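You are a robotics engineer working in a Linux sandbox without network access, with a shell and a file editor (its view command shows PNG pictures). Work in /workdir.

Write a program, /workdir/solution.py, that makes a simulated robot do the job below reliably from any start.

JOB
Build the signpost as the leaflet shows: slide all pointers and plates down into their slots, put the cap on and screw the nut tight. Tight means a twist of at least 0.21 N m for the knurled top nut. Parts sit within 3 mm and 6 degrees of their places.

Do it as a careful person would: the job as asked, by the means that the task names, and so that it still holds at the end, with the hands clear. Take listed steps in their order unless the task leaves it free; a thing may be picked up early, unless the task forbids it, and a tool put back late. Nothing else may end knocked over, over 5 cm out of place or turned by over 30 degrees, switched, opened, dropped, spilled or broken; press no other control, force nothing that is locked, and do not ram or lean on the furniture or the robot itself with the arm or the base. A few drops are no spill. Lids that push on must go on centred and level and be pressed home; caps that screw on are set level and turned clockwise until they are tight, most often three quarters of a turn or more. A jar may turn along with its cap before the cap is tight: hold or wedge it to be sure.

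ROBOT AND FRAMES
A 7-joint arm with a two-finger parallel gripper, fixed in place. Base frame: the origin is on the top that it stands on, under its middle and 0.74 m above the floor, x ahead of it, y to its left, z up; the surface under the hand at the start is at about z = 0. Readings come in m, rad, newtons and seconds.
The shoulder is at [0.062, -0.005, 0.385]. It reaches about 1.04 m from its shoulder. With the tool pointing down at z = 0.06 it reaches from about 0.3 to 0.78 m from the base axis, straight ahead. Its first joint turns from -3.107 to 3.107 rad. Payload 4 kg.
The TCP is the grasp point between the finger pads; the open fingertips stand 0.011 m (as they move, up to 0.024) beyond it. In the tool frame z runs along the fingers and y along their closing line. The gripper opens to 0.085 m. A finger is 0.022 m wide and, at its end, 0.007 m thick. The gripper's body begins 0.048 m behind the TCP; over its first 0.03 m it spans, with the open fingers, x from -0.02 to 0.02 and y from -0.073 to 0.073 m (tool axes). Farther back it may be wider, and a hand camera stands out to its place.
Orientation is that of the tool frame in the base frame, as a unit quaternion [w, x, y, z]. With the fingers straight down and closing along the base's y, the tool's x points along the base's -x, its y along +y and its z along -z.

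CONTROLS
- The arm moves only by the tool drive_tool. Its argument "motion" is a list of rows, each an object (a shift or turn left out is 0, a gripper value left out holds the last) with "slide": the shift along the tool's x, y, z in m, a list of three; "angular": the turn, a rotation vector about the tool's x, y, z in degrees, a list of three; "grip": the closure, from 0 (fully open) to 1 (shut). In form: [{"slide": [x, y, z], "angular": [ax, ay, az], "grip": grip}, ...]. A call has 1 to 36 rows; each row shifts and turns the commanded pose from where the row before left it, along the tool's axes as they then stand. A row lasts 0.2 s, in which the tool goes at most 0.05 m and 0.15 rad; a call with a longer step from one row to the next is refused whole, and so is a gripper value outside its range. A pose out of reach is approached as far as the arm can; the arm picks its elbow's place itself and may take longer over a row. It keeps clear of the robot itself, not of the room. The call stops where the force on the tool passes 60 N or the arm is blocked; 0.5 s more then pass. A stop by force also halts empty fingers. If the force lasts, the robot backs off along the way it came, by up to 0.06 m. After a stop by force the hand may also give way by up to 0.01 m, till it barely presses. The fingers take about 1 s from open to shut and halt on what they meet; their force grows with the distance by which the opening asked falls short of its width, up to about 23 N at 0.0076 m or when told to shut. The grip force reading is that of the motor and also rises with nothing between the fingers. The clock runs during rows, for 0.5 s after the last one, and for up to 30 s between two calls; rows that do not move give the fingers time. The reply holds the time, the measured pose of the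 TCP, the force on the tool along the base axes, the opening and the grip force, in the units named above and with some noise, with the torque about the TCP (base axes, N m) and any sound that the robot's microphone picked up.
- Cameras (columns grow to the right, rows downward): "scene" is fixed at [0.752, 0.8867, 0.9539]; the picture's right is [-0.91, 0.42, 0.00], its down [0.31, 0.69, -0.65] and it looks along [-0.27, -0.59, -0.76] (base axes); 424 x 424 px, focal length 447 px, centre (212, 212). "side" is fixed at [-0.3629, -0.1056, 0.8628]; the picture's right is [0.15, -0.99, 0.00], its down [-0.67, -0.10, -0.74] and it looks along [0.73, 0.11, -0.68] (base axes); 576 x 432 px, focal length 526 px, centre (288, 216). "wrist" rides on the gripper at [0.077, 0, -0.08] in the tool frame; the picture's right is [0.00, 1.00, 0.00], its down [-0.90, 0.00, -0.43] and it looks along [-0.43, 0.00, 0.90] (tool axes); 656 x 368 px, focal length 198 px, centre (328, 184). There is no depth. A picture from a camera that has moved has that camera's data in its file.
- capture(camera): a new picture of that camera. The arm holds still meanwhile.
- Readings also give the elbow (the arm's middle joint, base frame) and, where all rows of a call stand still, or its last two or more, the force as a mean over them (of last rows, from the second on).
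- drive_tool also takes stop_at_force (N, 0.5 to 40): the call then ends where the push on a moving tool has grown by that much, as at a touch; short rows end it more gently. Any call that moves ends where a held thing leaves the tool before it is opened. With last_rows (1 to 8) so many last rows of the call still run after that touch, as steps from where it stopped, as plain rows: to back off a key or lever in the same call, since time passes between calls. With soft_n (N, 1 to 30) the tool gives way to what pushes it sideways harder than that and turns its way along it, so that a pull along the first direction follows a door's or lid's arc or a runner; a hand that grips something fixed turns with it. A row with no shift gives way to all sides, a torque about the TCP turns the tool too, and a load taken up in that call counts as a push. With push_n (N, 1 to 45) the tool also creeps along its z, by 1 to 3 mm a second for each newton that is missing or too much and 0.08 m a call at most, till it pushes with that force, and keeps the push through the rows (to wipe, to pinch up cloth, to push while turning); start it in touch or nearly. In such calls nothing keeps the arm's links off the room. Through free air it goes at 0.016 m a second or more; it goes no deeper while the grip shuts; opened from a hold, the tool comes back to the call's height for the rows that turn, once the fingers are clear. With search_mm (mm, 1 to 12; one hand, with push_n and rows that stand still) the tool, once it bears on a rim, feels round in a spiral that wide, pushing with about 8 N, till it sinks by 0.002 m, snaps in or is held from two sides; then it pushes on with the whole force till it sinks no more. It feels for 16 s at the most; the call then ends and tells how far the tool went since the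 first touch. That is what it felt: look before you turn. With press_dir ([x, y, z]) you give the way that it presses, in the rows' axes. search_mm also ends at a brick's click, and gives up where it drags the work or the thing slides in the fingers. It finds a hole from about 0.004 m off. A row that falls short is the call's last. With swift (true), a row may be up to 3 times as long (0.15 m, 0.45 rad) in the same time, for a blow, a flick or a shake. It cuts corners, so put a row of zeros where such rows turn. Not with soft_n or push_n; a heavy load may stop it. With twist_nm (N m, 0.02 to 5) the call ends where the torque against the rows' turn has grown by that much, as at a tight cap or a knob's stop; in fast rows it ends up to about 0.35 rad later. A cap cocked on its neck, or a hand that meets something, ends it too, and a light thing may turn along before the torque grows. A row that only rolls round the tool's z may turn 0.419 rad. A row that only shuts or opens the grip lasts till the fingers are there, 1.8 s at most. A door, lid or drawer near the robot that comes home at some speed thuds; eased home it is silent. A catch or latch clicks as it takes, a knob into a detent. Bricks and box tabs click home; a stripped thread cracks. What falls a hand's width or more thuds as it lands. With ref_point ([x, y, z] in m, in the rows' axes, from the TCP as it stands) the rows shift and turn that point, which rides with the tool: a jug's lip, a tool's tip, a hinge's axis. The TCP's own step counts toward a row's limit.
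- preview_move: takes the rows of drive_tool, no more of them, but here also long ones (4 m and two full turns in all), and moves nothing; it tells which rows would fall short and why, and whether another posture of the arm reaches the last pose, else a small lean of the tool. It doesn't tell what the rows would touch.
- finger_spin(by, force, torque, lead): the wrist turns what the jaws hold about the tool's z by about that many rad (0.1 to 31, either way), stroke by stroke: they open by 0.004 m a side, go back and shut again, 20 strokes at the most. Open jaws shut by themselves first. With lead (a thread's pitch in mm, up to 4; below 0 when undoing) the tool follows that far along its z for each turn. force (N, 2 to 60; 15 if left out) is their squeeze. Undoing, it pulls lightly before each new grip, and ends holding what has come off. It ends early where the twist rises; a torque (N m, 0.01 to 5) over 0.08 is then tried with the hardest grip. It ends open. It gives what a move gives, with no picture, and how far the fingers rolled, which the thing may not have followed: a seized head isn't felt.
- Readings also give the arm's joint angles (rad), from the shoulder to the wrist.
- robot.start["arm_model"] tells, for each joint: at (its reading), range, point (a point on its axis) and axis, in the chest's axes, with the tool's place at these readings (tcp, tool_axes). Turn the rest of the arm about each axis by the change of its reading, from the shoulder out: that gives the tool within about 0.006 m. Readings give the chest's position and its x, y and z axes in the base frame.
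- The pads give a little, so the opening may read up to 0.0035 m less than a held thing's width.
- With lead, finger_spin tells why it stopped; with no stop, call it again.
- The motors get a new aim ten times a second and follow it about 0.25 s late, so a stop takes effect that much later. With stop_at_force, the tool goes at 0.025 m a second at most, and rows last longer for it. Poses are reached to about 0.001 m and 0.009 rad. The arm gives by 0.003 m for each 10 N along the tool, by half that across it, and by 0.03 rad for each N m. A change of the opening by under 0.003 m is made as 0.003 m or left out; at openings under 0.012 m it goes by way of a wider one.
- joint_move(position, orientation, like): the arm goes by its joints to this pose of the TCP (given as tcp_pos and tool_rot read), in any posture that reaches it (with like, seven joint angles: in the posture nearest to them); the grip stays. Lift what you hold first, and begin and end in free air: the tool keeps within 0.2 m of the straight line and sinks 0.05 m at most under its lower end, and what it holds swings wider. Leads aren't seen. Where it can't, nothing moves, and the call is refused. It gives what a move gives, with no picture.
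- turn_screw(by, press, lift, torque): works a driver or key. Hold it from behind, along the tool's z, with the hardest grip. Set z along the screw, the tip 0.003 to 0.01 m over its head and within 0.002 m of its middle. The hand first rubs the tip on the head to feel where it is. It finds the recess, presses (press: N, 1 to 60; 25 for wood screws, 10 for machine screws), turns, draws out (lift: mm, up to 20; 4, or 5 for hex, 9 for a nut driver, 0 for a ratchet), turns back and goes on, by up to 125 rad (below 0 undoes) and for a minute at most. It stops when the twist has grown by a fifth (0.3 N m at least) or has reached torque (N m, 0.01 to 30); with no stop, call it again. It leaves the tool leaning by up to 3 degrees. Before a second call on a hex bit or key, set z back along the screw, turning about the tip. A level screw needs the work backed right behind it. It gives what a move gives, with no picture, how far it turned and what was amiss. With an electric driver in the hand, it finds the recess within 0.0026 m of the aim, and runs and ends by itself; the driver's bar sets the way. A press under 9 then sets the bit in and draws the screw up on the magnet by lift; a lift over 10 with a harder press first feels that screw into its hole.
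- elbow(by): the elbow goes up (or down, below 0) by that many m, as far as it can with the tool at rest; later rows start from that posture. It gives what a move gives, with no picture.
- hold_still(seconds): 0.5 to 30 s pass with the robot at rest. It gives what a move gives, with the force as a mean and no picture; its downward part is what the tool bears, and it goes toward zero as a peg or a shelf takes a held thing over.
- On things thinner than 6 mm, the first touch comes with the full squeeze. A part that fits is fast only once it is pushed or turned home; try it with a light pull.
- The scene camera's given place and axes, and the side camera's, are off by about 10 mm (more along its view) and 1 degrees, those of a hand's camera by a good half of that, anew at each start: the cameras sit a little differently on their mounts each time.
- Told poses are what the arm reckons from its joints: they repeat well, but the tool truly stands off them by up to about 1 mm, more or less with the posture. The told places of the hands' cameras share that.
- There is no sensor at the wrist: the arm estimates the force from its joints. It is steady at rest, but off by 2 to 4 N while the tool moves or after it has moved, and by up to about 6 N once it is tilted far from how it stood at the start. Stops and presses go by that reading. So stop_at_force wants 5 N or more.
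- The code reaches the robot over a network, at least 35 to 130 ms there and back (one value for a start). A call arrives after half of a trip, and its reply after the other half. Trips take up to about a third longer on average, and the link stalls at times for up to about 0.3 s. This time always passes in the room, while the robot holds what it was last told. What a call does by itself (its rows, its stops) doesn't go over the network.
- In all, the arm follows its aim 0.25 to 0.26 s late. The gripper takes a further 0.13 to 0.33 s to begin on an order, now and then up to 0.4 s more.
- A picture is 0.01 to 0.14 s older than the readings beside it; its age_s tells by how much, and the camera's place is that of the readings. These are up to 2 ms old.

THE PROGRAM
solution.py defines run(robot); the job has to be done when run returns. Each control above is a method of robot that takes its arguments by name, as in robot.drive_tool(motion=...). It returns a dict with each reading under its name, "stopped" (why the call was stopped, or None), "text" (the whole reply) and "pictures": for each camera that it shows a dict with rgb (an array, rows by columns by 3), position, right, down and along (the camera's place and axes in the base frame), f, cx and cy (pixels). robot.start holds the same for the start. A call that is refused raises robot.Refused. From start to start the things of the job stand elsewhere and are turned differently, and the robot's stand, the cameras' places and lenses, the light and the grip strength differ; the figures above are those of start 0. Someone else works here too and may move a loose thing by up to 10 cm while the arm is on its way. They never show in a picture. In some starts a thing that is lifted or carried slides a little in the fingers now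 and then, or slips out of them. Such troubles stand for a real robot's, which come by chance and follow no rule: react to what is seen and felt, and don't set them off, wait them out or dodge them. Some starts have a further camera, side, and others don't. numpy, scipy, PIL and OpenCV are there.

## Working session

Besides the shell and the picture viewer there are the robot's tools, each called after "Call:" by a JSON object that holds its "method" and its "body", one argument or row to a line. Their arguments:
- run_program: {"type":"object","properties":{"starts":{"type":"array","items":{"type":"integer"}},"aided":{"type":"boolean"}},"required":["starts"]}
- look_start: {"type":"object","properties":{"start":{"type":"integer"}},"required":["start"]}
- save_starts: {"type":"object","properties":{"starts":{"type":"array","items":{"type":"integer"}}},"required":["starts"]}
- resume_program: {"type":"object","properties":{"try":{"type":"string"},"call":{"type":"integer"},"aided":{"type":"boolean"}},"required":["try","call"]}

Start 0 reads:
clock: 0.0
tcp_pos: [0.3983, 0.2296, 0.505]
tool_rot: [0.0, 0.0, 1.0, 0.0]
force: [0.0, 0.0, 0.0]
ft_torque: [0.0, 0.0, 0.0]
width: 0.0853
gripper_force: 0.1
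joint angles: [0.393, 0.243, -0.274, 1.272, 0.065, 1.635, 2.485]
elbow: [0.154, 0.033, 0.7941]
chest position: [0.0, -0.0002, 0.3848]
chest axes: [[1.0, 0.0, 0.0], [0.0, 1.0, 0.0], [0.0, 0.0, 1.0]]
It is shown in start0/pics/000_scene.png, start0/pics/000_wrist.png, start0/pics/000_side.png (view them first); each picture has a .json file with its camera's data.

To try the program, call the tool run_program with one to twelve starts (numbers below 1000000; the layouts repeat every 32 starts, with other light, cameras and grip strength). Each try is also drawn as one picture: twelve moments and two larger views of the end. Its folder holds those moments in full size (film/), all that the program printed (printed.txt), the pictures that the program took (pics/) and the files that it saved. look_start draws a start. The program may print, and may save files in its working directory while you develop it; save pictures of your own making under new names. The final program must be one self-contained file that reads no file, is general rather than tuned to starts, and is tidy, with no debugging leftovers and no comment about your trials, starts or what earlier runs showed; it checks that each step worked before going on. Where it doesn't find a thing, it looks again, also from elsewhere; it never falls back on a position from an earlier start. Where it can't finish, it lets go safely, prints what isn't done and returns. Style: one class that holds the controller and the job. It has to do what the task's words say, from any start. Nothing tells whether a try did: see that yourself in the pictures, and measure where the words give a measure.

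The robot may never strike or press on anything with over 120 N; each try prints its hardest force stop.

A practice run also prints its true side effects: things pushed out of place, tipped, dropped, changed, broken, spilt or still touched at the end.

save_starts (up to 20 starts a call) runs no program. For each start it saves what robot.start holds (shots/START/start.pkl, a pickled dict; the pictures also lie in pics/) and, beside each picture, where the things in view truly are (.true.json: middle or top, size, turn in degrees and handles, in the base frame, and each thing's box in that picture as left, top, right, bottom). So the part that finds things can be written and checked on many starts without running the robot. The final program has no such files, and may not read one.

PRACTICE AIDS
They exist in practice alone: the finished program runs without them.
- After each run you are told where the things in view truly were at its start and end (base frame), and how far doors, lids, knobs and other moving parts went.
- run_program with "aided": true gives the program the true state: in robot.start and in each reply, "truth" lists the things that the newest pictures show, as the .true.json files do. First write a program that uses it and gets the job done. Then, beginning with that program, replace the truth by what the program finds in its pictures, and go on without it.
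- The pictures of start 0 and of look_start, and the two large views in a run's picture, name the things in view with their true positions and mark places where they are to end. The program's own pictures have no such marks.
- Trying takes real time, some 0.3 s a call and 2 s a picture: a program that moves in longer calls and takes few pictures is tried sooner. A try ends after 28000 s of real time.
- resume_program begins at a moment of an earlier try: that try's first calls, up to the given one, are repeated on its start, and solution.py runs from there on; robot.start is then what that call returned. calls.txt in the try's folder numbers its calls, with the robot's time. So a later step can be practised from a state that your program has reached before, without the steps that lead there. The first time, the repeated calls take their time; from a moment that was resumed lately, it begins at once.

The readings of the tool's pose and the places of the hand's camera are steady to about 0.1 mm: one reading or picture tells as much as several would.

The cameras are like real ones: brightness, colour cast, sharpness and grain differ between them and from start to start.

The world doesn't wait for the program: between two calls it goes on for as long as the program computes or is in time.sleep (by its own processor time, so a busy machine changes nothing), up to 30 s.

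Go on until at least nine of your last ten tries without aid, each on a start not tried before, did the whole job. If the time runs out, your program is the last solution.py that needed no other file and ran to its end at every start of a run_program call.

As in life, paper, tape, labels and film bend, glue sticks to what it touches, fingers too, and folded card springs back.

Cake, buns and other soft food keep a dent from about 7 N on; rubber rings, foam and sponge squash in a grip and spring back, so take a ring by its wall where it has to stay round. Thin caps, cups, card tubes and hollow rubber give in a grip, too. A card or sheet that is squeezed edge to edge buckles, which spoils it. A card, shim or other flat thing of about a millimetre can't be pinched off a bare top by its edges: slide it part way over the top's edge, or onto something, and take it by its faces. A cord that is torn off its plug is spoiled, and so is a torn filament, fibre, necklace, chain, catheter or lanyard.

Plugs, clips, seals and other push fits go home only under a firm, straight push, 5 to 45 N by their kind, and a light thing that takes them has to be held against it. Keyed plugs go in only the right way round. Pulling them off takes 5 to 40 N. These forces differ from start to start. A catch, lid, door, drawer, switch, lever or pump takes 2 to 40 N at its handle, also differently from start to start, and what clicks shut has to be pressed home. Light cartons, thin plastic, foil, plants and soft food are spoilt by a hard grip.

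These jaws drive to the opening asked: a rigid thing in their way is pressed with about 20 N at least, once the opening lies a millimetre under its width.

```bash
cd /workdir; ls -laR . | head -50; cat start0/pics/*.json; nproc; free -g; python3 -c "import cv2, scipy, numpy; print(cv2.__version__, scipy.__version__, numpy.__version__)"
```

```text
.:
total 16
drwxr-xr-x  4 agent agent 4096 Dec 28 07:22 .
drwxr-xr-x 22 root  root  4096 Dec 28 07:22 ..
drwxr-xr-x  2 agent agent 4096 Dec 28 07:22 pics
drwxr-xr-x  3 agent agent 4096 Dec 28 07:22 start0

./pics:
total 8
drwxr-xr-x 2 agent agent 4096 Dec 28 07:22 .
drwxr-xr-x 4 agent agent 4096 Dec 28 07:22 ..

./start0:
total 12
drwxr-xr-x 3 agent agent 4096 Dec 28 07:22 .
drwxr-xr-x 4 agent agent 4096 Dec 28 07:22 ..
drwxr-xr-x 2 agent agent 4096 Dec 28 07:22 pics

./start0/pics:
total 1240
drwxr-xr-x 2 agent agent   4096 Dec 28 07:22 .
drwxr-xr-x 3 agent agent   4096 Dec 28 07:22 ..
-rw-r--r-- 1 agent agent    195 Jan  1  1970 000_scene.json
-rw-r--r-- 1 agent agent 332011 Jan  1  1970 000_scene.png
-rw-r--r-- 1 agent agent    199 Jan  1  1970 000_side.json
-rw-r--r-- 1 agent agent 472379 Jan  1  1970 000_side.png
-rw-r--r-- 1 agent agent    191 Jan  1  1970 000_wrist.json
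-rw-r--r-- 1 agent agent 434612 Jan  1  1970 000_wrist.png
{"position": [0.752, 0.8867, 0.9539], "right": [-0.9098, 0.4151, 0.0], "down": [0.3144, 0.6891, -0.653], "along": [-0.271, -0.5941, -0.7574], "f": 447.1, "cx": 212.0, "cy": 212.0, "age_s": 0.066}{"position": [-0.3629, -0.1056, 0.8628], "right": [0.1489, -0.9888, 0.0], "down": [-0.6685, -0.1007, -0.7369], "along": [0.7287, 0.1098, -0.676], "f": 525.8, "cx": 288.0, "cy": 216.0, "age_s": 0.069}{"position": [0.3209, 0.2284, 0.5846], "right": [0.0003, 1.0, 0.0003], "down": [0.9028, -0.0003, 0.43], "along": [0.43, 0.0002, -0.9028], "f": 198.1, "cx": 328.0, "cy": 184.0, "age_s": 0.018}2
               total        used        free      shared  buff/cache   available
Mem:               3           0           3           0           0           3
Swap:              0           0           0
4.12.0 1.16.1 2.3.5
```

View /workdir/start0/pics/000_scene.png

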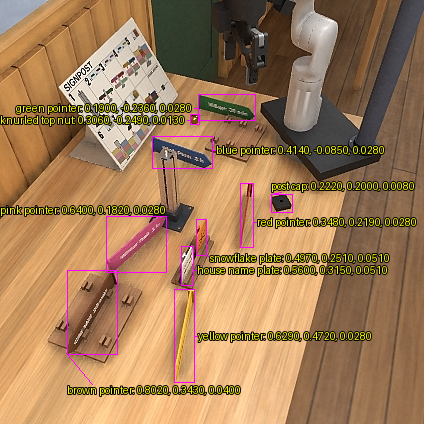

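View /workdir/start0/pics/000_wrist.png

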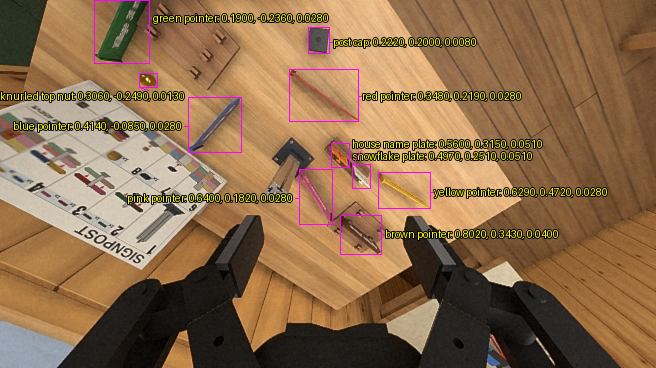

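View /workdir/start0/pics/000_side.png

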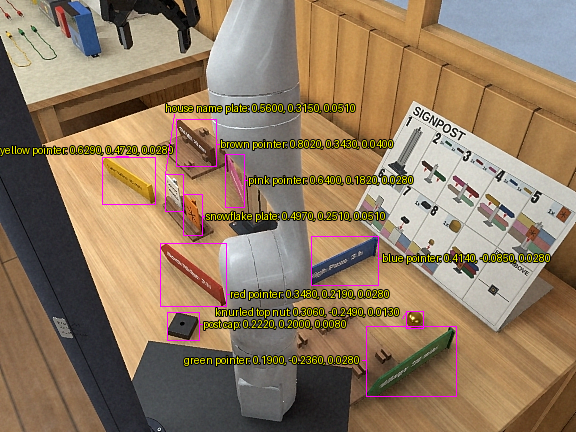

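Call:
{"method": "save_starts", "body": {
  "starts": [0,1,2,3,4,5,6,7,8,9,10,11,12,13,14,15]
}}

```text
shots/0: start.pkl, pics/000_scene.true.json, pics/000_wrist.true.json, pics/000_side.true.json
shots/1: start.pkl, pics/000_scene.true.json, pics/000_wrist.true.json, pics/000_side.true.json
shots/2: start.pkl, pics/000_scene.true.json, pics/000_wrist.true.json, pics/000_side.true.json
shots/3: start.pkl, pics/000_scene.true.json, pics/000_wrist.true.json, pics/000_side.true.json
shots/4: start.pkl, pics/000_scene.true.json, pics/000_wrist.true.json, pics/000_side.true.json
shots/5: start.pkl, pics/000_scene.true.json, pics/000_wrist.true.json, pics/000_side.true.json
shots/6: start.pkl, pics/000_scene.true.json, pics/000_wrist.true.json, pics/000_side.true.json
shots/7: start.pkl, pics/000_scene.true.json, pics/000_wrist.true.json, pics/000_side.true.json
shots/8: start.pkl, pics/000_scene.true.json, pics/000_wrist.true.json, pics/000_side.true.json
shots/9: start.pkl, pics/000_scene.true.json, pics/000_wrist.true.json, pics/000_side.true.json
shots/10: start.pkl, pics/000_scene.true.json, pics/000_wrist.true.json, pics/000_side.true.json
shots/11: start.pkl, pics/000_scene.true.json, pics/000_wrist.true.json, pics/000_side.true.json
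shots/12: start.pkl, pics/000_scene.true.json, pics/000_wrist.true.json, pics/000_side.true.json
shots/13: start.pkl, pics/000_scene.true.json, pics/000_wrist.true.json, pics/000_side.true.json
shots/14: start.pkl, pics/000_scene.true.json, pics/000_wrist.true.json, pics/000_side.true.json
shots/15: start.pkl, pics/000_scene.true.json, pics/000_wrist.true.json, pics/000_side.true.json
```

Call:
{"method": "look_start", "body": {
  "start": 1
}}

```text
clock: 0.0
tcp_pos: [0.3967, 0.2353, 0.5127]
tool_rot: [0.001, -0.001, 1.0, 0.0]
force: [0.0, 0.0, 0.0]
ft_torque: [0.0, 0.0, 0.0]
width: 0.0853
gripper_force: 0.2
joint angles: [0.44, 0.244, -0.234, 1.243, 0.058, 1.66, 2.482]
elbow: [0.1529, 0.038, 0.7929]
chest position: [-0.0001, 0.0, 0.3849]
chest axes: [[1.0, -0.0004, 0.0], [0.0004, 1.0, 0.0], [0.0, 0.0, 1.0]]
pictures: runs/002_start1/pics/000_scene.png, runs/002_start1/pics/000_wrist.png, runs/002_start1/pics/000_side.png
```

```bash
cd /workdir; ls -R shots/0 runs; cat shots/0/pics/000_scene.true.json; echo; python3 -c "
import pickle
d=pickle.load(open('shots/0/start.pkl','rb'))
for k,v in d.items():
    if k=='pictures':
        for c,p in v.items(): print(c,{a:(b if a!='rgb' else b.shape) for a,b in p.items()})
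    else: print(k,v)
"
```

```text
runs:
002_start1

runs/002_start1:
pics

runs/002_start1/pics:
000_scene.json
000_scene.png
000_side.json
000_side.png
000_wrist.json
000_wrist.png

shots/0:
pics
start.pkl

shots/0/pics:
000_scene.json
000_scene.png
000_scene.true.json
000_side.json
000_side.png
000_side.true.json
000_wrist.json
000_wrist.png
000_wrist.true.json
{"time_s": 0.0, "things": [{"name": "yellow pointer", "centre": [0.629, 0.472, 0.028], "size": [0.205, 0.014, 0.055], "yaw": 58.0, "tilt": 0, "foot_top_z": [0.0, 0.055], "box": [174, 289, 194, 382]}, {"name": "pink pointer", "centre": [0.64, 0.182, 0.028], "size": [0.205, 0.014, 0.055], "yaw": -153.0, "tilt": 0, "foot_top_z": [0.0, 0.055], "box": [106, 216, 166, 272]}, {"name": "brown pointer", "centre": [0.802, 0.343, 0.04], "size": [0.205, 0.014, 0.055], "yaw": 46.0, "tilt": 0, "foot_top_z": [0.012, 0.067], "box": [67, 270, 117, 354]}, {"name": "blue pointer", "centre": [0.414, -0.085, 0.028], "size": [0.205, 0.014, 0.055], "yaw": 130.0, "tilt": 0, "foot_top_z": [0.0, 0.055], "box": [152, 136, 212, 168]}, {"name": "red pointer", "centre": [0.348, 0.219, 0.028], "size": [0.205, 0.014, 0.055], "yaw": 56.0, "tilt": 0, "foot_top_z": [0.0, 0.055], "box": [240, 183, 253, 247]}, {"name": "green pointer", "centre": [0.19, -0.236, 0.028], "size": [0.205, 0.014, 0.055], "yaw": 133.0, "tilt": 0, "foot_top_z": [0.0, 0.055], "box": [198, 94, 255, 120]}, {"name": "snowflake plate", "centre": [0.497, 0.251, 0.051], "size": [0.011, 0.064, 0.082], "yaw": 135.0, "tilt": 0, "foot_top_z": [0.01, 0.093], "box": [196, 219, 206, 255]}, {"name": "house name plate", "centre": [0.56, 0.315, 0.051], "size": [0.011, 0.064, 0.082], "yaw": 135.0, "tilt": 0, "foot_top_z": [0.01, 0.093], "box": [181, 246, 193, 285]}, {"name": "post cap", "centre":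 [0.222, 0.2, 0.008], "size": [0.045, 0.045, 0.016], "yaw": -7.0, "tilt": 0, "foot_top_z": [0.0, 0.016], "box": [271, 194, 292, 212]}, {"name": "knurled top nut", "centre": [0.306, -0.249, 0.013], "size": [0.03, 0.03, 0.025], "yaw": -120.0, "tilt": 0, "foot_top_z": [0.0, 0.025], "box": [190, 114, 199, 124]}]}
stopped None
text clock: 0.0
tcp_pos: [0.3983, 0.2296, 0.505]
tool_rot: [0.0, 0.0, 1.0, 0.0]
force: [0.0, 0.0, 0.0]
ft_torque: [0.0, 0.0, 0.0]
width: 0.0853
gripper_force: 0.1
joint angles: [0.393, 0.243, -0.274, 1.272, 0.065, 1.635, 2.485]
elbow: [0.154, 0.033, 0.7941]
chest position: [0.0, -0.0002, 0.3848]
chest axes: [[1.0, 0.0, 0.0], [0.0, 1.0, 0.0], [0.0, 0.0, 1.0]]
clock 0.0
tcp_pos [0.3983, 0.2296, 0.505]
tool_rot [0.0, 0.0, 1.0, 0.0]
force [0.0, 0.0, 0.0]
ft_torque [0.0, 0.0, 0.0]
width 0.0853
gripper_force 0.1
joint angles [0.393, 0.243, -0.274, 1.272, 0.065, 1.635, 2.485]
elbow [0.154, 0.033, 0.7941]
chest position [0.0, -0.0002, 0.3848]
chest axes [[1.0, 0.0, 0.0], [0.0, 1.0, 0.0], [0.0, 0.0, 1.0]]
scene {'position': array([0.752 , 0.8867, 0.9539]), 'right': array([-0.9098,  0.4151,  0.    ]), 'down': array([ 0.3144,  0.6891, -0.653 ]), 'along': array([-0.271 , -0.5941, -0.7574]), 'f': 447.1, 'cx': 212.0, 'cy': 212.0, 'age_s': 0.066, 'rgb': (424, 424, 3)}
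wrist {'position': array([0.3209, 0.2284, 0.5846]), 'right': array([3.e-04, 1.e+00, 3.e-04]), 'down': array([ 9.028e-01, -3.000e-04,  4.300e-01]), 'along': array([ 4.300e-01,  2.000e-04, -9.028e-01]), 'f': 198.1, 'cx': 328.0, 'cy': 184.0, 'age_s': 0.018, 'rgb': (368, 656, 3)}
side {'position': array([-0.3629, -0.1056,  0.8628]), 'right': array([ 0.1489, -0.9888,  0.    ]), 'down': array([-0.6685, -0.1007, -0.7369]), 'along': array([ 0.7287,  0.1098, -0.676 ]), 'f': 525.8, 'cx': 288.0, 'cy': 216.0, 'age_s': 0.069, 'rgb': (432, 576, 3)}
arm_model {'at': [0.39305, 0.2419, -0.27419, 1.27269, 0.06423, 1.6352, 2.48605], 'range': [[-3.05433, 3.05433], [-2.19911, 2.19911], [-3.05433, 3.05433], [0.03491, 2.53073], [-3.05433, 3.05433], [-2.04204, 2.04204], [-3.05433, 3.05433]], 'point': [[0.06, 0.0, -0.1283], [0.0621, -0.005, 0.0], [0.1111, 0.0085, 0.2043], [0.1537, 0.0328, 0.409], [0.3147, 0.1646, 0.4228], [0.3984, 0.2292, 0.4297], [0.3982, 0.2294, 0.2622]], 'axis': [[0.0, 0.0, 1.0], [-0.383, 0.9237, 0.0], [-0.2213, -0.0918, -0.9709], [-0.6116, 0.7885, 0.0649], [-0.7911, -0.6083, -0.0647], [-0.6096, 0.7927, 0.0009], [0.0004, -0.0009, 1.0]], 'slides': [False, False, False, False, False, False, False], 'tcp': [0.3982, 0.2296, 0.1202], 'tool_axes': [[-1.0, 0.0, 0.0004], [0.0, 1.0, 0.0009], [-0.0004, 0.0009, -1.0]]}
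```

```bash
cd /workdir; mkdir -p tmp; cat > tools.py <<'E'
import cv2, numpy as np, json, pickle, glob
def mosaic(ims, cols, scale=1):
    ims=[cv2.resize(i,None,fx=scale,fy=scale,interpolation=cv2.INTER_CUBIC) for i in ims]
    h=max(i.shape[0] for i in ims); w=max(i.shape[1] for i in ims)
    rows=(len(ims)+cols-1)//cols
    out=np.zeros((rows*h,cols*w,3),np.uint8)
    for k,i in enumerate(ims):
        out[(k//cols)*h:(k//cols)*h+i.shape[0],(k%cols)*w:(k%cols)*w+i.shape[1]]=i
    return out
E
python3 -c "
from tools import *
ims=[cv2.imread(f'shots/{s}/pics/000_scene.png') for s in range(12)]
cv2.imwrite('tmp/a.png',mosaic(ims,4))
ims=[cv2.imread(f'shots/{s}/pics/000_side.png') for s in range(9)]
cv2.imwrite('tmp/b.png',mosaic(ims,3))
i=cv2.imread('shots/0/pics/000_side.png')[90:340,350:576]
cv2.imwrite('tmp/c.png',mosaic([i],1,5))
for s in range(16):
    t={}
    for c in ['scene','wrist','side']:
        for x in json.load(open(f'shots/{s}/pics/000_{c}.true.json'))['things']: t[x['name']]=x
    print(s)
    for n,x in t.items(): print('   ',n,x['centre'],x['size'],x['yaw'],x['tilt'])
"
```

```text
0
    yellow pointer [0.629, 0.472, 0.028] [0.205, 0.014, 0.055] 58.0 0
    pink pointer [0.64, 0.182, 0.028] [0.205, 0.014, 0.055] -153.0 0
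    brown pointer [0.802, 0.343, 0.04] [0.205, 0.014, 0.055] 46.0 0
    blue pointer [0.414, -0.085, 0.028] [0.205, 0.014, 0.055] 130.0 0
    red pointer [0.348, 0.219, 0.028] [0.205, 0.014, 0.055] 56.0 0
    green pointer [0.19, -0.236, 0.028] [0.205, 0.014, 0.055] 133.0 0
    snowflake plate [0.497, 0.251, 0.051] [0.011, 0.064, 0.082] 135.0 0
    house name plate [0.56, 0.315, 0.051] [0.011, 0.064, 0.082] 135.0 0
    post cap [0.222, 0.2, 0.008] [0.045, 0.045, 0.016] -7.0 0
    knurled top nut [0.306, -0.249, 0.013] [0.03, 0.03, 0.025] -120.0 0
1
    yellow pointer [0.153, 0.233, 0.033] [0.205, 0.014, 0.055] -93.0 4
    pink pointer [0.06, 0.44, 0.04] [0.205, 0.014, 0.055] -166.0 0
    brown pointer [0.073, 0.387, 0.04] [0.205, 0.014, 0.055] -166.0 0
    blue pointer [0.767, 0.285, 0.04] [0.205, 0.014, 0.055] -150.0 0
    red pointer [0.746, 0.156, 0.028] [0.205, 0.014, 0.055] -164.0 0
    green pointer [0.765, 0.442, 0.028] [0.205, 0.014, 0.055] 13.0 0
    snowflake plate [0.376, 0.349, 0.051] [0.011, 0.064, 0.082] -69.0 0
    house name plate [0.292, 0.317, 0.051] [0.011, 0.064, 0.082] -69.0 0
    post cap [0.523, 0.224, 0.008] [0.045, 0.045, 0.016] 108.0 0
    knurled top nut [0.429, 0.233, 0.013] [0.03, 0.03, 0.025] 101.0 0
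2
    yellow pointer [0.407, 0.132, 0.028] [0.205, 0.014, 0.055] 173.0 0
    pink pointer [0.226, -0.003, 0.04] [0.205, 0.014, 0.055] -73.0 0
    brown pointer [0.219, 0.216, 0.028] [0.205, 0.014, 0.055] 119.0 0
    blue pointer [0.239, 0.606, 0.028] [0.205, 0.014, 0.055] -165.0 0
    red pointer [0.4, 0.774, 0.04] [0.205, 0.014, 0.055] 89.0 0
    green pointer [0.156, 0.763, 0.028] [0.205, 0.014, 0.055] 59.0 0
    snowflake plate [0.391, 0.317, 0.051] [0.011, 0.064, 0.082] 12.0 0
    house name plate [0.41, 0.229, 0.051] [0.011, 0.064, 0.082] 12.0 0
    post cap [0.226, 0.512, 0.008] [0.045, 0.045, 0.016] -67.0 0
    knurled top nut [0.408, 0.483, 0.013] [0.03, 0.03, 0.025] -33.0 0
3
    yellow pointer [-0.015, 0.376, 0.01] [0.205, 0.014, 0.055] -107.0 102
    pink pointer [0.284, 0.183, 0.028] [0.205, 0.014, 0.055] -19.0 0
    brown pointer [0.18, 0.485, 0.005] [0.205, 0.014, 0.055] 136.0 90
    blue pointer [0.582, -0.277, 0.028] [0.205, 0.014, 0.055] -50.0 0
    red pointer [0.754, -0.176, 0.04] [0.205, 0.014, 0.055] 73.0 0
    green pointer [0.517, 0.007, 0.028] [0.205, 0.014, 0.055] 44.0 0
    snowflake plate [0.305, -0.022, 0.051] [0.011, 0.064, 0.082] -130.0 0
    house name plate [0.237, 0.036, 0.051] [0.011, 0.064, 0.082] -130.0 0
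    post cap [0.401, -0.152, 0.008] [0.045, 0.045, 0.016] -9.0 0
    knurled top nut [0.449, 0.027, 0.013] [0.03, 0.03, 0.025] -117.0 0
4
    yellow pointer [0.513, 0.064, 0.028] [0.205, 0.014, 0.055] 134.0 0
    pink pointer [0.312, 0.441, 0.034] [0.205, 0.014, 0.055] 10.0 0
    brown pointer [0.358, 0.029, 0.04] [0.205, 0.014, 0.055] -96.0 0
    blue pointer [0.267, 0.755, 0.04] [0.205, 0.014, 0.055] 84.0 0
    red pointer [0.424, 0.721, 0.028] [0.205, 0.014, 0.055] 71.0 0
    green pointer [0.313, 0.532, 0.028] [0.205, 0.014, 0.055] -19.0 0
    snowflake plate [0.448, 0.327, 0.051] [0.011, 0.064, 0.082] 1.0 0
    house name plate [0.448, 0.237, 0.051] [0.011, 0.064, 0.082] 1.0 0
    post cap [0.151, 0.322, 0.008] [0.045, 0.045, 0.016] 108.0 0
    knurled top nut [0.169, 0.589, 0.013] [0.03, 0.03, 0.025] 156.0 0
5
    yellow pointer [0.287, -0.292, 0.04] [0.205, 0.014, 0.055] 93.0 0
    pink pointer [0.178, -0.228, 0.028] [0.205, 0.014, 0.055] -90.0 0
    brown pointer [0.309, 0.044, 0.031] [0.205, 0.014, 0.055] 95.0 2
    blue pointer [0.17, 0.518, 0.019] [0.205, 0.014, 0.055] 138.0 98
    red pointer [0.418, 0.516, 0.028] [0.205, 0.014, 0.055] -101.0 0
    green pointer [0.241, 0.37, 0.028] [0.205, 0.014, 0.055] 7.0 0
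    snowflake plate [0.441, 0.097, 0.051] [0.011, 0.064, 0.082] 19.0 0
    house name plate [0.47, 0.012, 0.051] [0.011, 0.064, 0.082] 19.0 0
    post cap [0.287, 0.253, 0.008] [0.045, 0.045, 0.016] -93.0 0
    knurled top nut [0.212, 0.243, 0.013] [0.03, 0.03, 0.025] -48.0 0
    plate stand [0.456, 0.055, 0.013] [0.156, 0.056, 0.026] 109.0 0
6
    yellow pointer [0.556, 0.419, 0.005] [0.205, 0.014, 0.055] -7.0 90
    pink pointer [0.454, 0.142, 0.028] [0.205, 0.014, 0.055] 16.0 0
    brown pointer [0.056, 0.352, 0.011] [0.205, 0.014, 0.055] -78.0 104
    blue pointer [0.782, 0.185, 0.04] [0.205, 0.014, 0.055] -10.0 0
    red pointer [0.788, 0.04, 0.01] [0.205, 0.014, 0.055] -46.0 94
    green pointer [0.553, 0.276, 0.028] [0.205, 0.014, 0.055] -151.0 0
    snowflake plate [0.399, 0.234, 0.051] [0.011, 0.064, 0.082] -88.0 0
    house name plate [0.309, 0.231, 0.051] [0.011, 0.064, 0.082] -88.0 0
    post cap [0.751, 0.409, 0.008] [0.045, 0.045, 0.016] 122.0 0
    knurled top nut [0.406, 0.366, 0.013] [0.03, 0.03, 0.025] 123.0 0
7
    yellow pointer [0.241, 0.173, 0.034] [0.205, 0.014, 0.055] -176.0 5
    pink pointer [0.475, 0.123, 0.04] [0.205, 0.014, 0.055] 89.0 0
    brown pointer [0.387, 0.197, 0.04] [0.205, 0.014, 0.055] 101.0 0
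    blue pointer [0.353, -0.592, 0.04] [0.205, 0.014, 0.055] -87.0 0
    red pointer [0.299, -0.595, 0.04] [0.205, 0.014, 0.055] -87.0 0
    green pointer [0.148, -0.324, 0.028] [0.205, 0.014, 0.055] 76.0 0
    snowflake plate [0.237, -0.159, 0.051] [0.011, 0.064, 0.082] -168.0 0
    house name plate [0.219, -0.071, 0.051] [0.011, 0.064, 0.082] -168.0 0
    post cap [0.116, -0.539, 0.008] [0.045, 0.045, 0.016] 47.0 0
    knurled top nut [0.287, -0.402, 0.013] [0.03, 0.03, 0.025] -80.0 0
8
    yellow pointer [0.542, 0.349, 0.028] [0.205, 0.014, 0.055] 104.0 0
    pink pointer [0.78, 0.021, 0.028] [0.205, 0.014, 0.055] 60.0 0
    brown pointer [0.747, 0.174, 0.04] [0.205, 0.014, 0.055] 77.0 0
    blue pointer [0.245, -0.373, 0.028] [0.205, 0.014, 0.055] -148.0 0
    red pointer [0.407, -0.121, 0.031] [0.205, 0.014, 0.055] -142.0 3
    green pointer [0.281, -0.175, 0.028] [0.205, 0.014, 0.055] 131.0 0
    snowflake plate [0.402, 0.14, 0.051] [0.011, 0.064, 0.082] 112.0 0
    house name plate [0.486, 0.174, 0.051] [0.011, 0.064, 0.082] 112.0 0
    post cap [0.346, 0.002, 0.008] [0.045, 0.045, 0.016] -145.0 0
    knurled top nut [0.521, 0.041, 0.013] [0.03, 0.03, 0.025] -66.0 0
9
    yellow pointer [0.408, 0.684, 0.04] [0.205, 0.014, 0.055] 73.0 0
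    pink pointer [0.523, 0.519, 0.028] [0.205, 0.014, 0.055] 87.0 0
    brown pointer [0.181, 0.644, 0.028] [0.205, 0.014, 0.055] 78.0 0
    blue pointer [0.226, -0.144, 0.005] [0.205, 0.014, 0.055] -93.0 90
    red pointer [0.328, 0.202, 0.028] [0.205, 0.014, 0.055] 13.0 0
    green pointer [0.346, -0.092, 0.04] [0.205, 0.014, 0.055] -72.0 0
    snowflake plate [0.232, 0.341, 0.051] [0.011, 0.064, 0.082] 172.0 0
    house name plate [0.245, 0.43, 0.051] [0.011, 0.064, 0.082] 172.0 0
    post cap [0.4, 0.083, 0.008] [0.045, 0.045, 0.016] 161.0 0
    knurled top nut [0.169, 0.116, 0.013] [0.03, 0.03, 0.025] -143.0 0
10
    yellow pointer [0.352, -0.183, 0.04] [0.205, 0.014, 0.055] 75.0 0
    pink pointer [0.247, 0.132, 0.028] [0.205, 0.014, 0.055] 100.0 0
    brown pointer [0.484, 0.207, 0.028] [0.205, 0.014, 0.055] -24.0 0
    blue pointer [0.203, 0.528, 0.028] [0.205, 0.014, 0.055] 71.0 0
    red pointer [0.389, 0.413, 0.034] [0.205, 0.014, 0.055] -82.0 5
    green pointer [0.284, 0.592, 0.04] [0.205, 0.014, 0.055] 92.0 0
    snowflake plate [0.466, 0.085, 0.051] [0.011, 0.064, 0.082] 9.0 0
    house name plate [0.481, -0.003, 0.051] [0.011, 0.064, 0.082] 9.0 0
    post cap [0.545, 0.33, 0.008] [0.045, 0.045, 0.016] -37.0 0
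    knurled top nut [0.549, 0.431, 0.013] [0.03, 0.03, 0.025] 176.0 0
    leaflet [0.021, 0.584, 0.133] [0.42, 0.193, 0.265] 91.0 0
11
    yellow pointer [0.599, 0.129, 0.028] [0.205, 0.014, 0.055] -5.0 0
    pink pointer [0.365, 0.123, 0.028] [0.205, 0.014, 0.055] -3.0 0
    brown pointer [0.018, 0.348, 0.028] [0.205, 0.014, 0.055] 140.0 0
    blue pointer [0.824, 0.329, 0.028] [0.205, 0.014, 0.055] -3.0 0
    red pointer [0.746, 0.143, 0.028] [0.205, 0.014, 0.055] -81.0 0
    green pointer [0.539, 0.374, 0.034] [0.205, 0.014, 0.055] -14.0 0
    snowflake plate [0.386, 0.243, 0.051] [0.011, 0.064, 0.082] -113.0 0
    house name plate [0.303, 0.278, 0.051] [0.011, 0.064, 0.082] -113.0 0
    post cap [0.611, 0.27, 0.008] [0.045, 0.045, 0.016] 113.0 0
    knurled top nut [0.525, 0.215, 0.013] [0.03, 0.03, 0.025] -122.0 0
12
    yellow pointer [0.219, -0.232, 0.04] [0.205, 0.014, 0.055] -97.0 0
    pink pointer [0.434, -0.228, 0.028] [0.205, 0.014, 0.055] -84.0 0
    brown pointer [0.165, -0.225, 0.04] [0.205, 0.014, 0.055] -97.0 0
    blue pointer [0.473, 0.522, 0.005] [0.205, 0.014, 0.055] 147.0 90
    red pointer [0.234, 0.281, 0.028] [0.205, 0.014, 0.055] -104.0 0
    green pointer [0.486, 0.245, 0.028] [0.205, 0.014, 0.055] -18.0 0
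    snowflake plate [0.439, 0.078, 0.051] [0.011, 0.064, 0.082] 4.0 0
    house name plate [0.446, -0.011, 0.051] [0.011, 0.064, 0.082] 4.0 0
    post cap [0.341, 0.023, 0.008] [0.045, 0.045, 0.016] 76.0 0
    knurled top nut [0.395, 0.342, 0.013] [0.03, 0.03, 0.025] -31.0 0
    plate stand [0.443, 0.033, 0.013] [0.156, 0.056, 0.026] 94.0 0
13
    yellow pointer [0.335, 0.271, 0.032] [0.205, 0.014, 0.055] -175.0 3
    pink pointer [0.241, 0.434, 0.03] [0.205, 0.014, 0.055] 75.0 2
    brown pointer [0.336, -0.15, 0.04] [0.205, 0.014, 0.055] 115.0 0
    blue pointer [0.158, 0.646, 0.028] [0.205, 0.014, 0.055] 107.0 0
    red pointer [0.447, 0.638, 0.035] [0.205, 0.014, 0.055] -150.0 4
    green pointer [0.285, 0.794, 0.037] [0.205, 0.014, 0.055] 100.0 8
    snowflake plate [0.437, 0.196, 0.051] [0.011, 0.064, 0.082] -20.0 0
    house name plate [0.406, 0.112, 0.051] [0.011, 0.064, 0.082] -20.0 0
    post cap [0.377, 0.505, 0.008] [0.045, 0.045, 0.016] -88.0 0
    knurled top nut [0.456, 0.37, 0.013] [0.03, 0.03, 0.025] 134.0 0
    pointer stand [0.387, -0.059, 0.014] [0.19, 0.144, 0.028] 102.0 0
14
    yellow pointer [0.277, 0.331, 0.04] [0.205, 0.014, 0.055] -175.0 0
    pink pointer [0.413, 0.521, 0.005] [0.205, 0.014, 0.055] 7.0 90
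    brown pointer [0.4, 0.418, 0.037] [0.205, 0.014, 0.055] 8.0 7
    blue pointer [0.607, 0.174, 0.028] [0.205, 0.014, 0.055] -129.0 0
    red pointer [0.815, 0.052, 0.011] [0.205, 0.014, 0.055] -133.0 90
    green pointer [0.915, 0.395, 0.028] [0.205, 0.014, 0.055] -172.0 0
    snowflake plate [0.427, 0.228, 0.051] [0.011, 0.064, 0.082] -60.0 0
    house name plate [0.35, 0.182, 0.051] [0.011, 0.064, 0.082] -60.0 0
    post cap [0.389, 0.059, 0.008] [0.045, 0.045, 0.016] 58.0 0
    knurled top nut [0.643, 0.324, 0.013] [0.03, 0.03, 0.025] -34.0 0
15
    yellow pointer [0.192, -0.267, 0.028] [0.205, 0.014, 0.055] 61.0 0
    pink pointer [0.496, -0.004, 0.03] [0.205, 0.014, 0.055] -59.0 2
    brown pointer [0.441, 0.175, 0.032] [0.205, 0.014, 0.055] 34.0 3
    blue pointer [0.69, 0.122, 0.028] [0.205, 0.014, 0.055] -41.0 0
    red pointer [0.811, 0.132, 0.034] [0.205, 0.014, 0.055] -29.0 5
    green pointer [0.698, 0.343, 0.038] [0.205, 0.014, 0.055] -38.0 6
    snowflake plate [0.358, -0.016, 0.051] [0.011, 0.064, 0.082] -26.0 0
    house name plate [0.32, -0.098, 0.051] [0.011, 0.064, 0.082] -26.0 0
    post cap [0.584, 0.084, 0.008] [0.045, 0.045, 0.016] -132.0 0
    knurled top nut [0.683, -0.019, 0.013] [0.03, 0.03, 0.025] -60.0 0
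```

View /workdir/tmp/a.png

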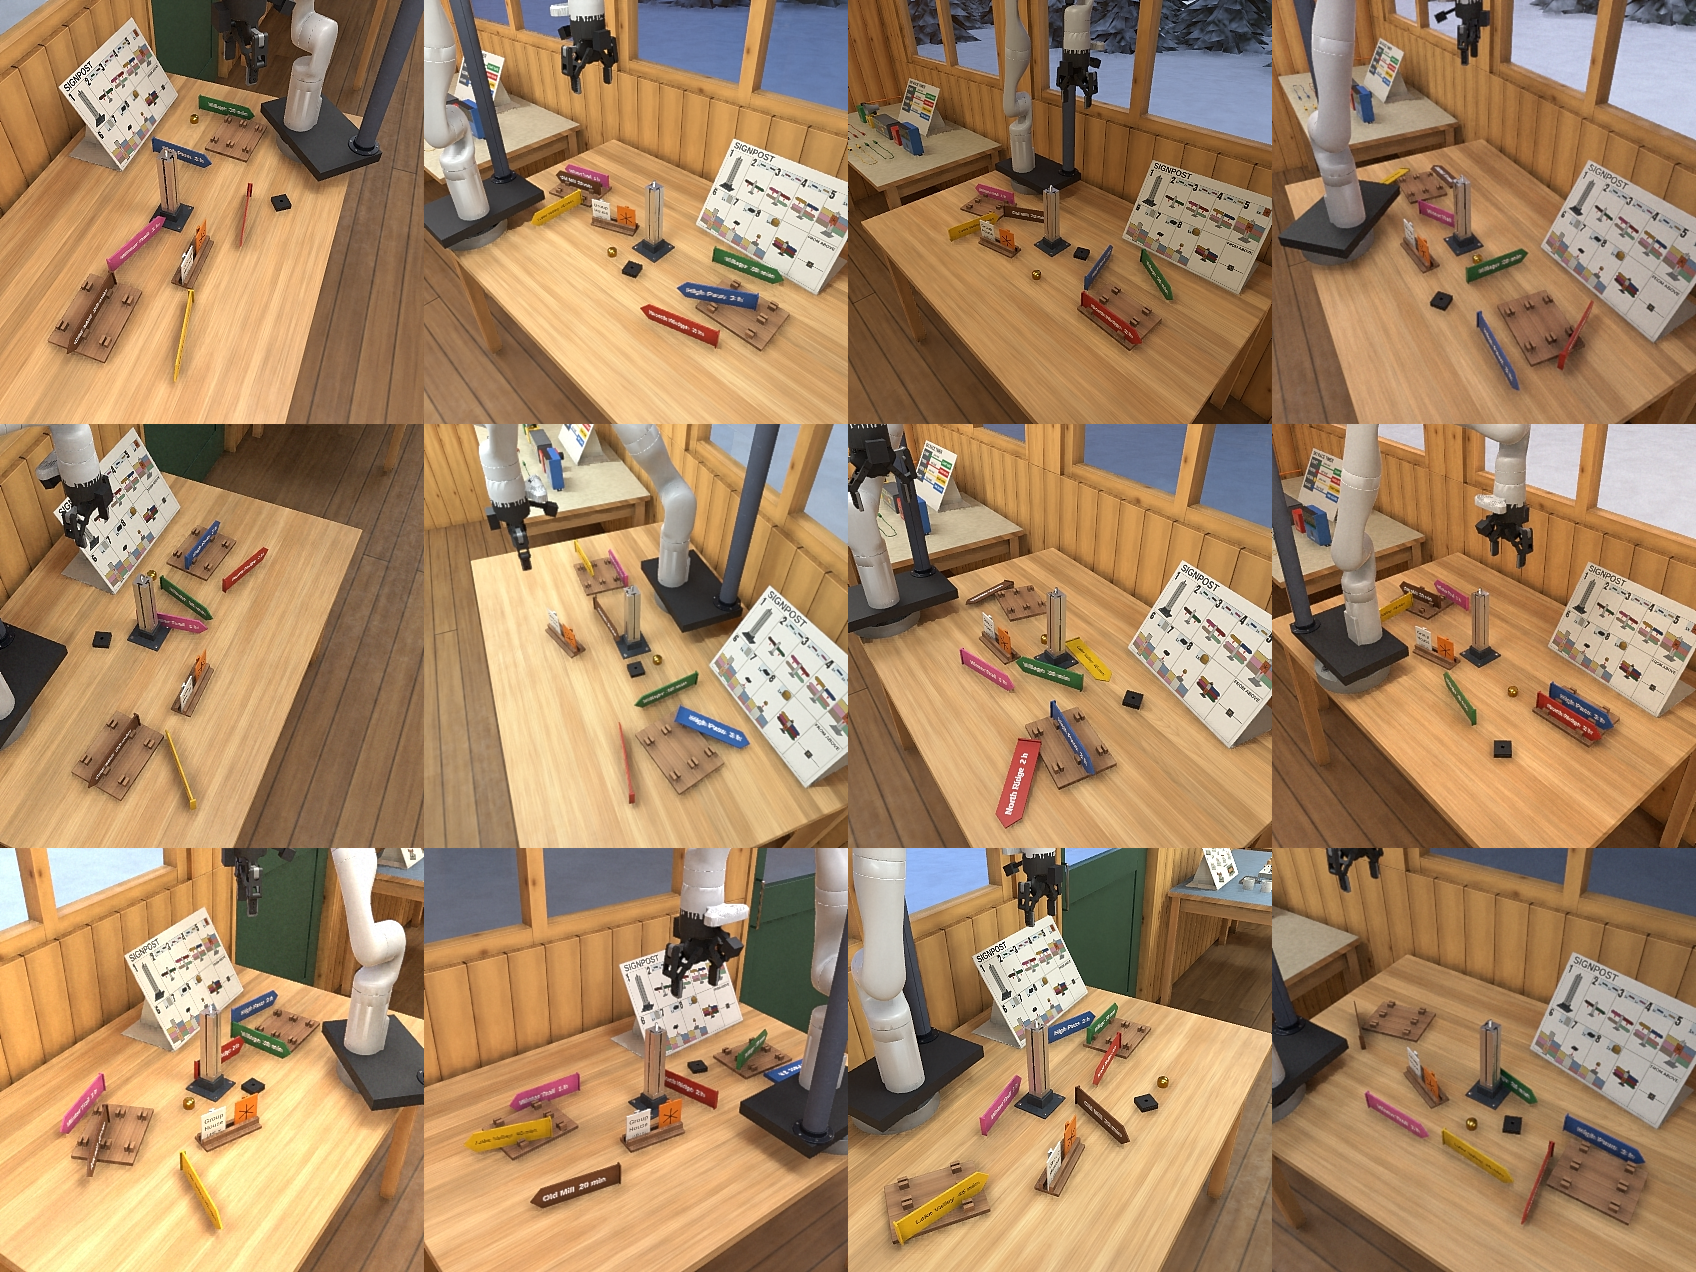

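View /workdir/tmp/c.png

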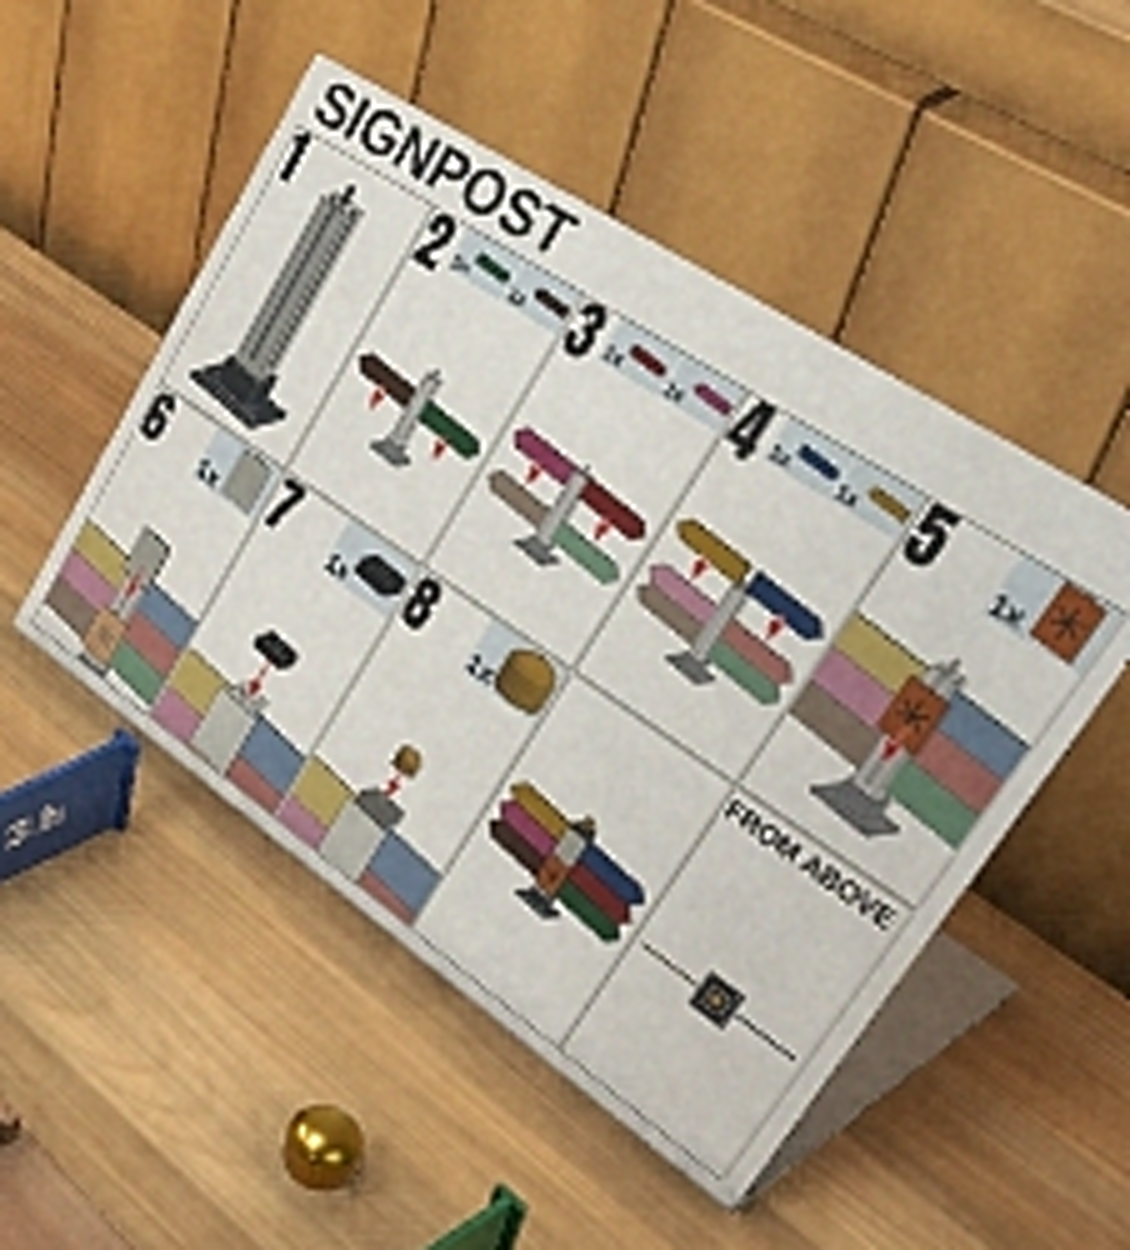

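Call:
{"method": "save_starts", "body": {
  "starts": [16,17,18,19,20,21,22,23,24,25,26,27,28,29,30,31,32,33,35,38]
}}

```text
shots/16: start.pkl, pics/000_scene.true.json, pics/000_wrist.true.json, pics/000_side.true.json
shots/17: start.pkl, pics/000_scene.true.json, pics/000_wrist.true.json, pics/000_side.true.json
shots/18: start.pkl, pics/000_scene.true.json, pics/000_wrist.true.json, pics/000_side.true.json
shots/19: start.pkl, pics/000_scene.true.json, pics/000_wrist.true.json, pics/000_side.true.json
shots/20: start.pkl, pics/000_scene.true.json, pics/000_wrist.true.json, pics/000_side.true.json
shots/21: start.pkl, pics/000_scene.true.json, pics/000_wrist.true.json, pics/000_side.true.json
shots/22: start.pkl, pics/000_scene.true.json, pics/000_wrist.true.json, pics/000_side.true.json
shots/23: start.pkl, pics/000_scene.true.json, pics/000_wrist.true.json, pics/000_side.true.json
shots/24: start.pkl, pics/000_scene.true.json, pics/000_wrist.true.json, pics/000_side.true.json
shots/25: start.pkl, pics/000_scene.true.json, pics/000_wrist.true.json, pics/000_side.true.json
shots/26: start.pkl, pics/000_scene.true.json, pics/000_wrist.true.json, pics/000_side.true.json
shots/27: start.pkl, pics/000_scene.true.json, pics/000_wrist.true.json, pics/000_side.true.json
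shots/28: start.pkl, pics/000_scene.true.json, pics/000_wrist.true.json, pics/000_side.true.json
shots/29: start.pkl, pics/000_scene.true.json, pics/000_wrist.true.json, pics/000_side.true.json
shots/30: start.pkl, pics/000_scene.true.json, pics/000_wrist.true.json, pics/000_side.true.json
shots/31: start.pkl, pics/000_scene.true.json, pics/000_wrist.true.json, pics/000_side.true.json
shots/32: start.pkl, pics/000_scene.true.json, pics/000_wrist.true.json, pics/000_side.true.json
shots/33: start.pkl, pics/000_scene.true.json, pics/000_wrist.true.json, pics/000_side.true.json
shots/35: start.pkl, pics/000_scene.true.json, pics/000_wrist.true.json, pics/000_side.true.json
shots/38: start.pkl, pics/000_scene.true.json, pics/000_wrist.true.json, pics/000_side.true.json
```

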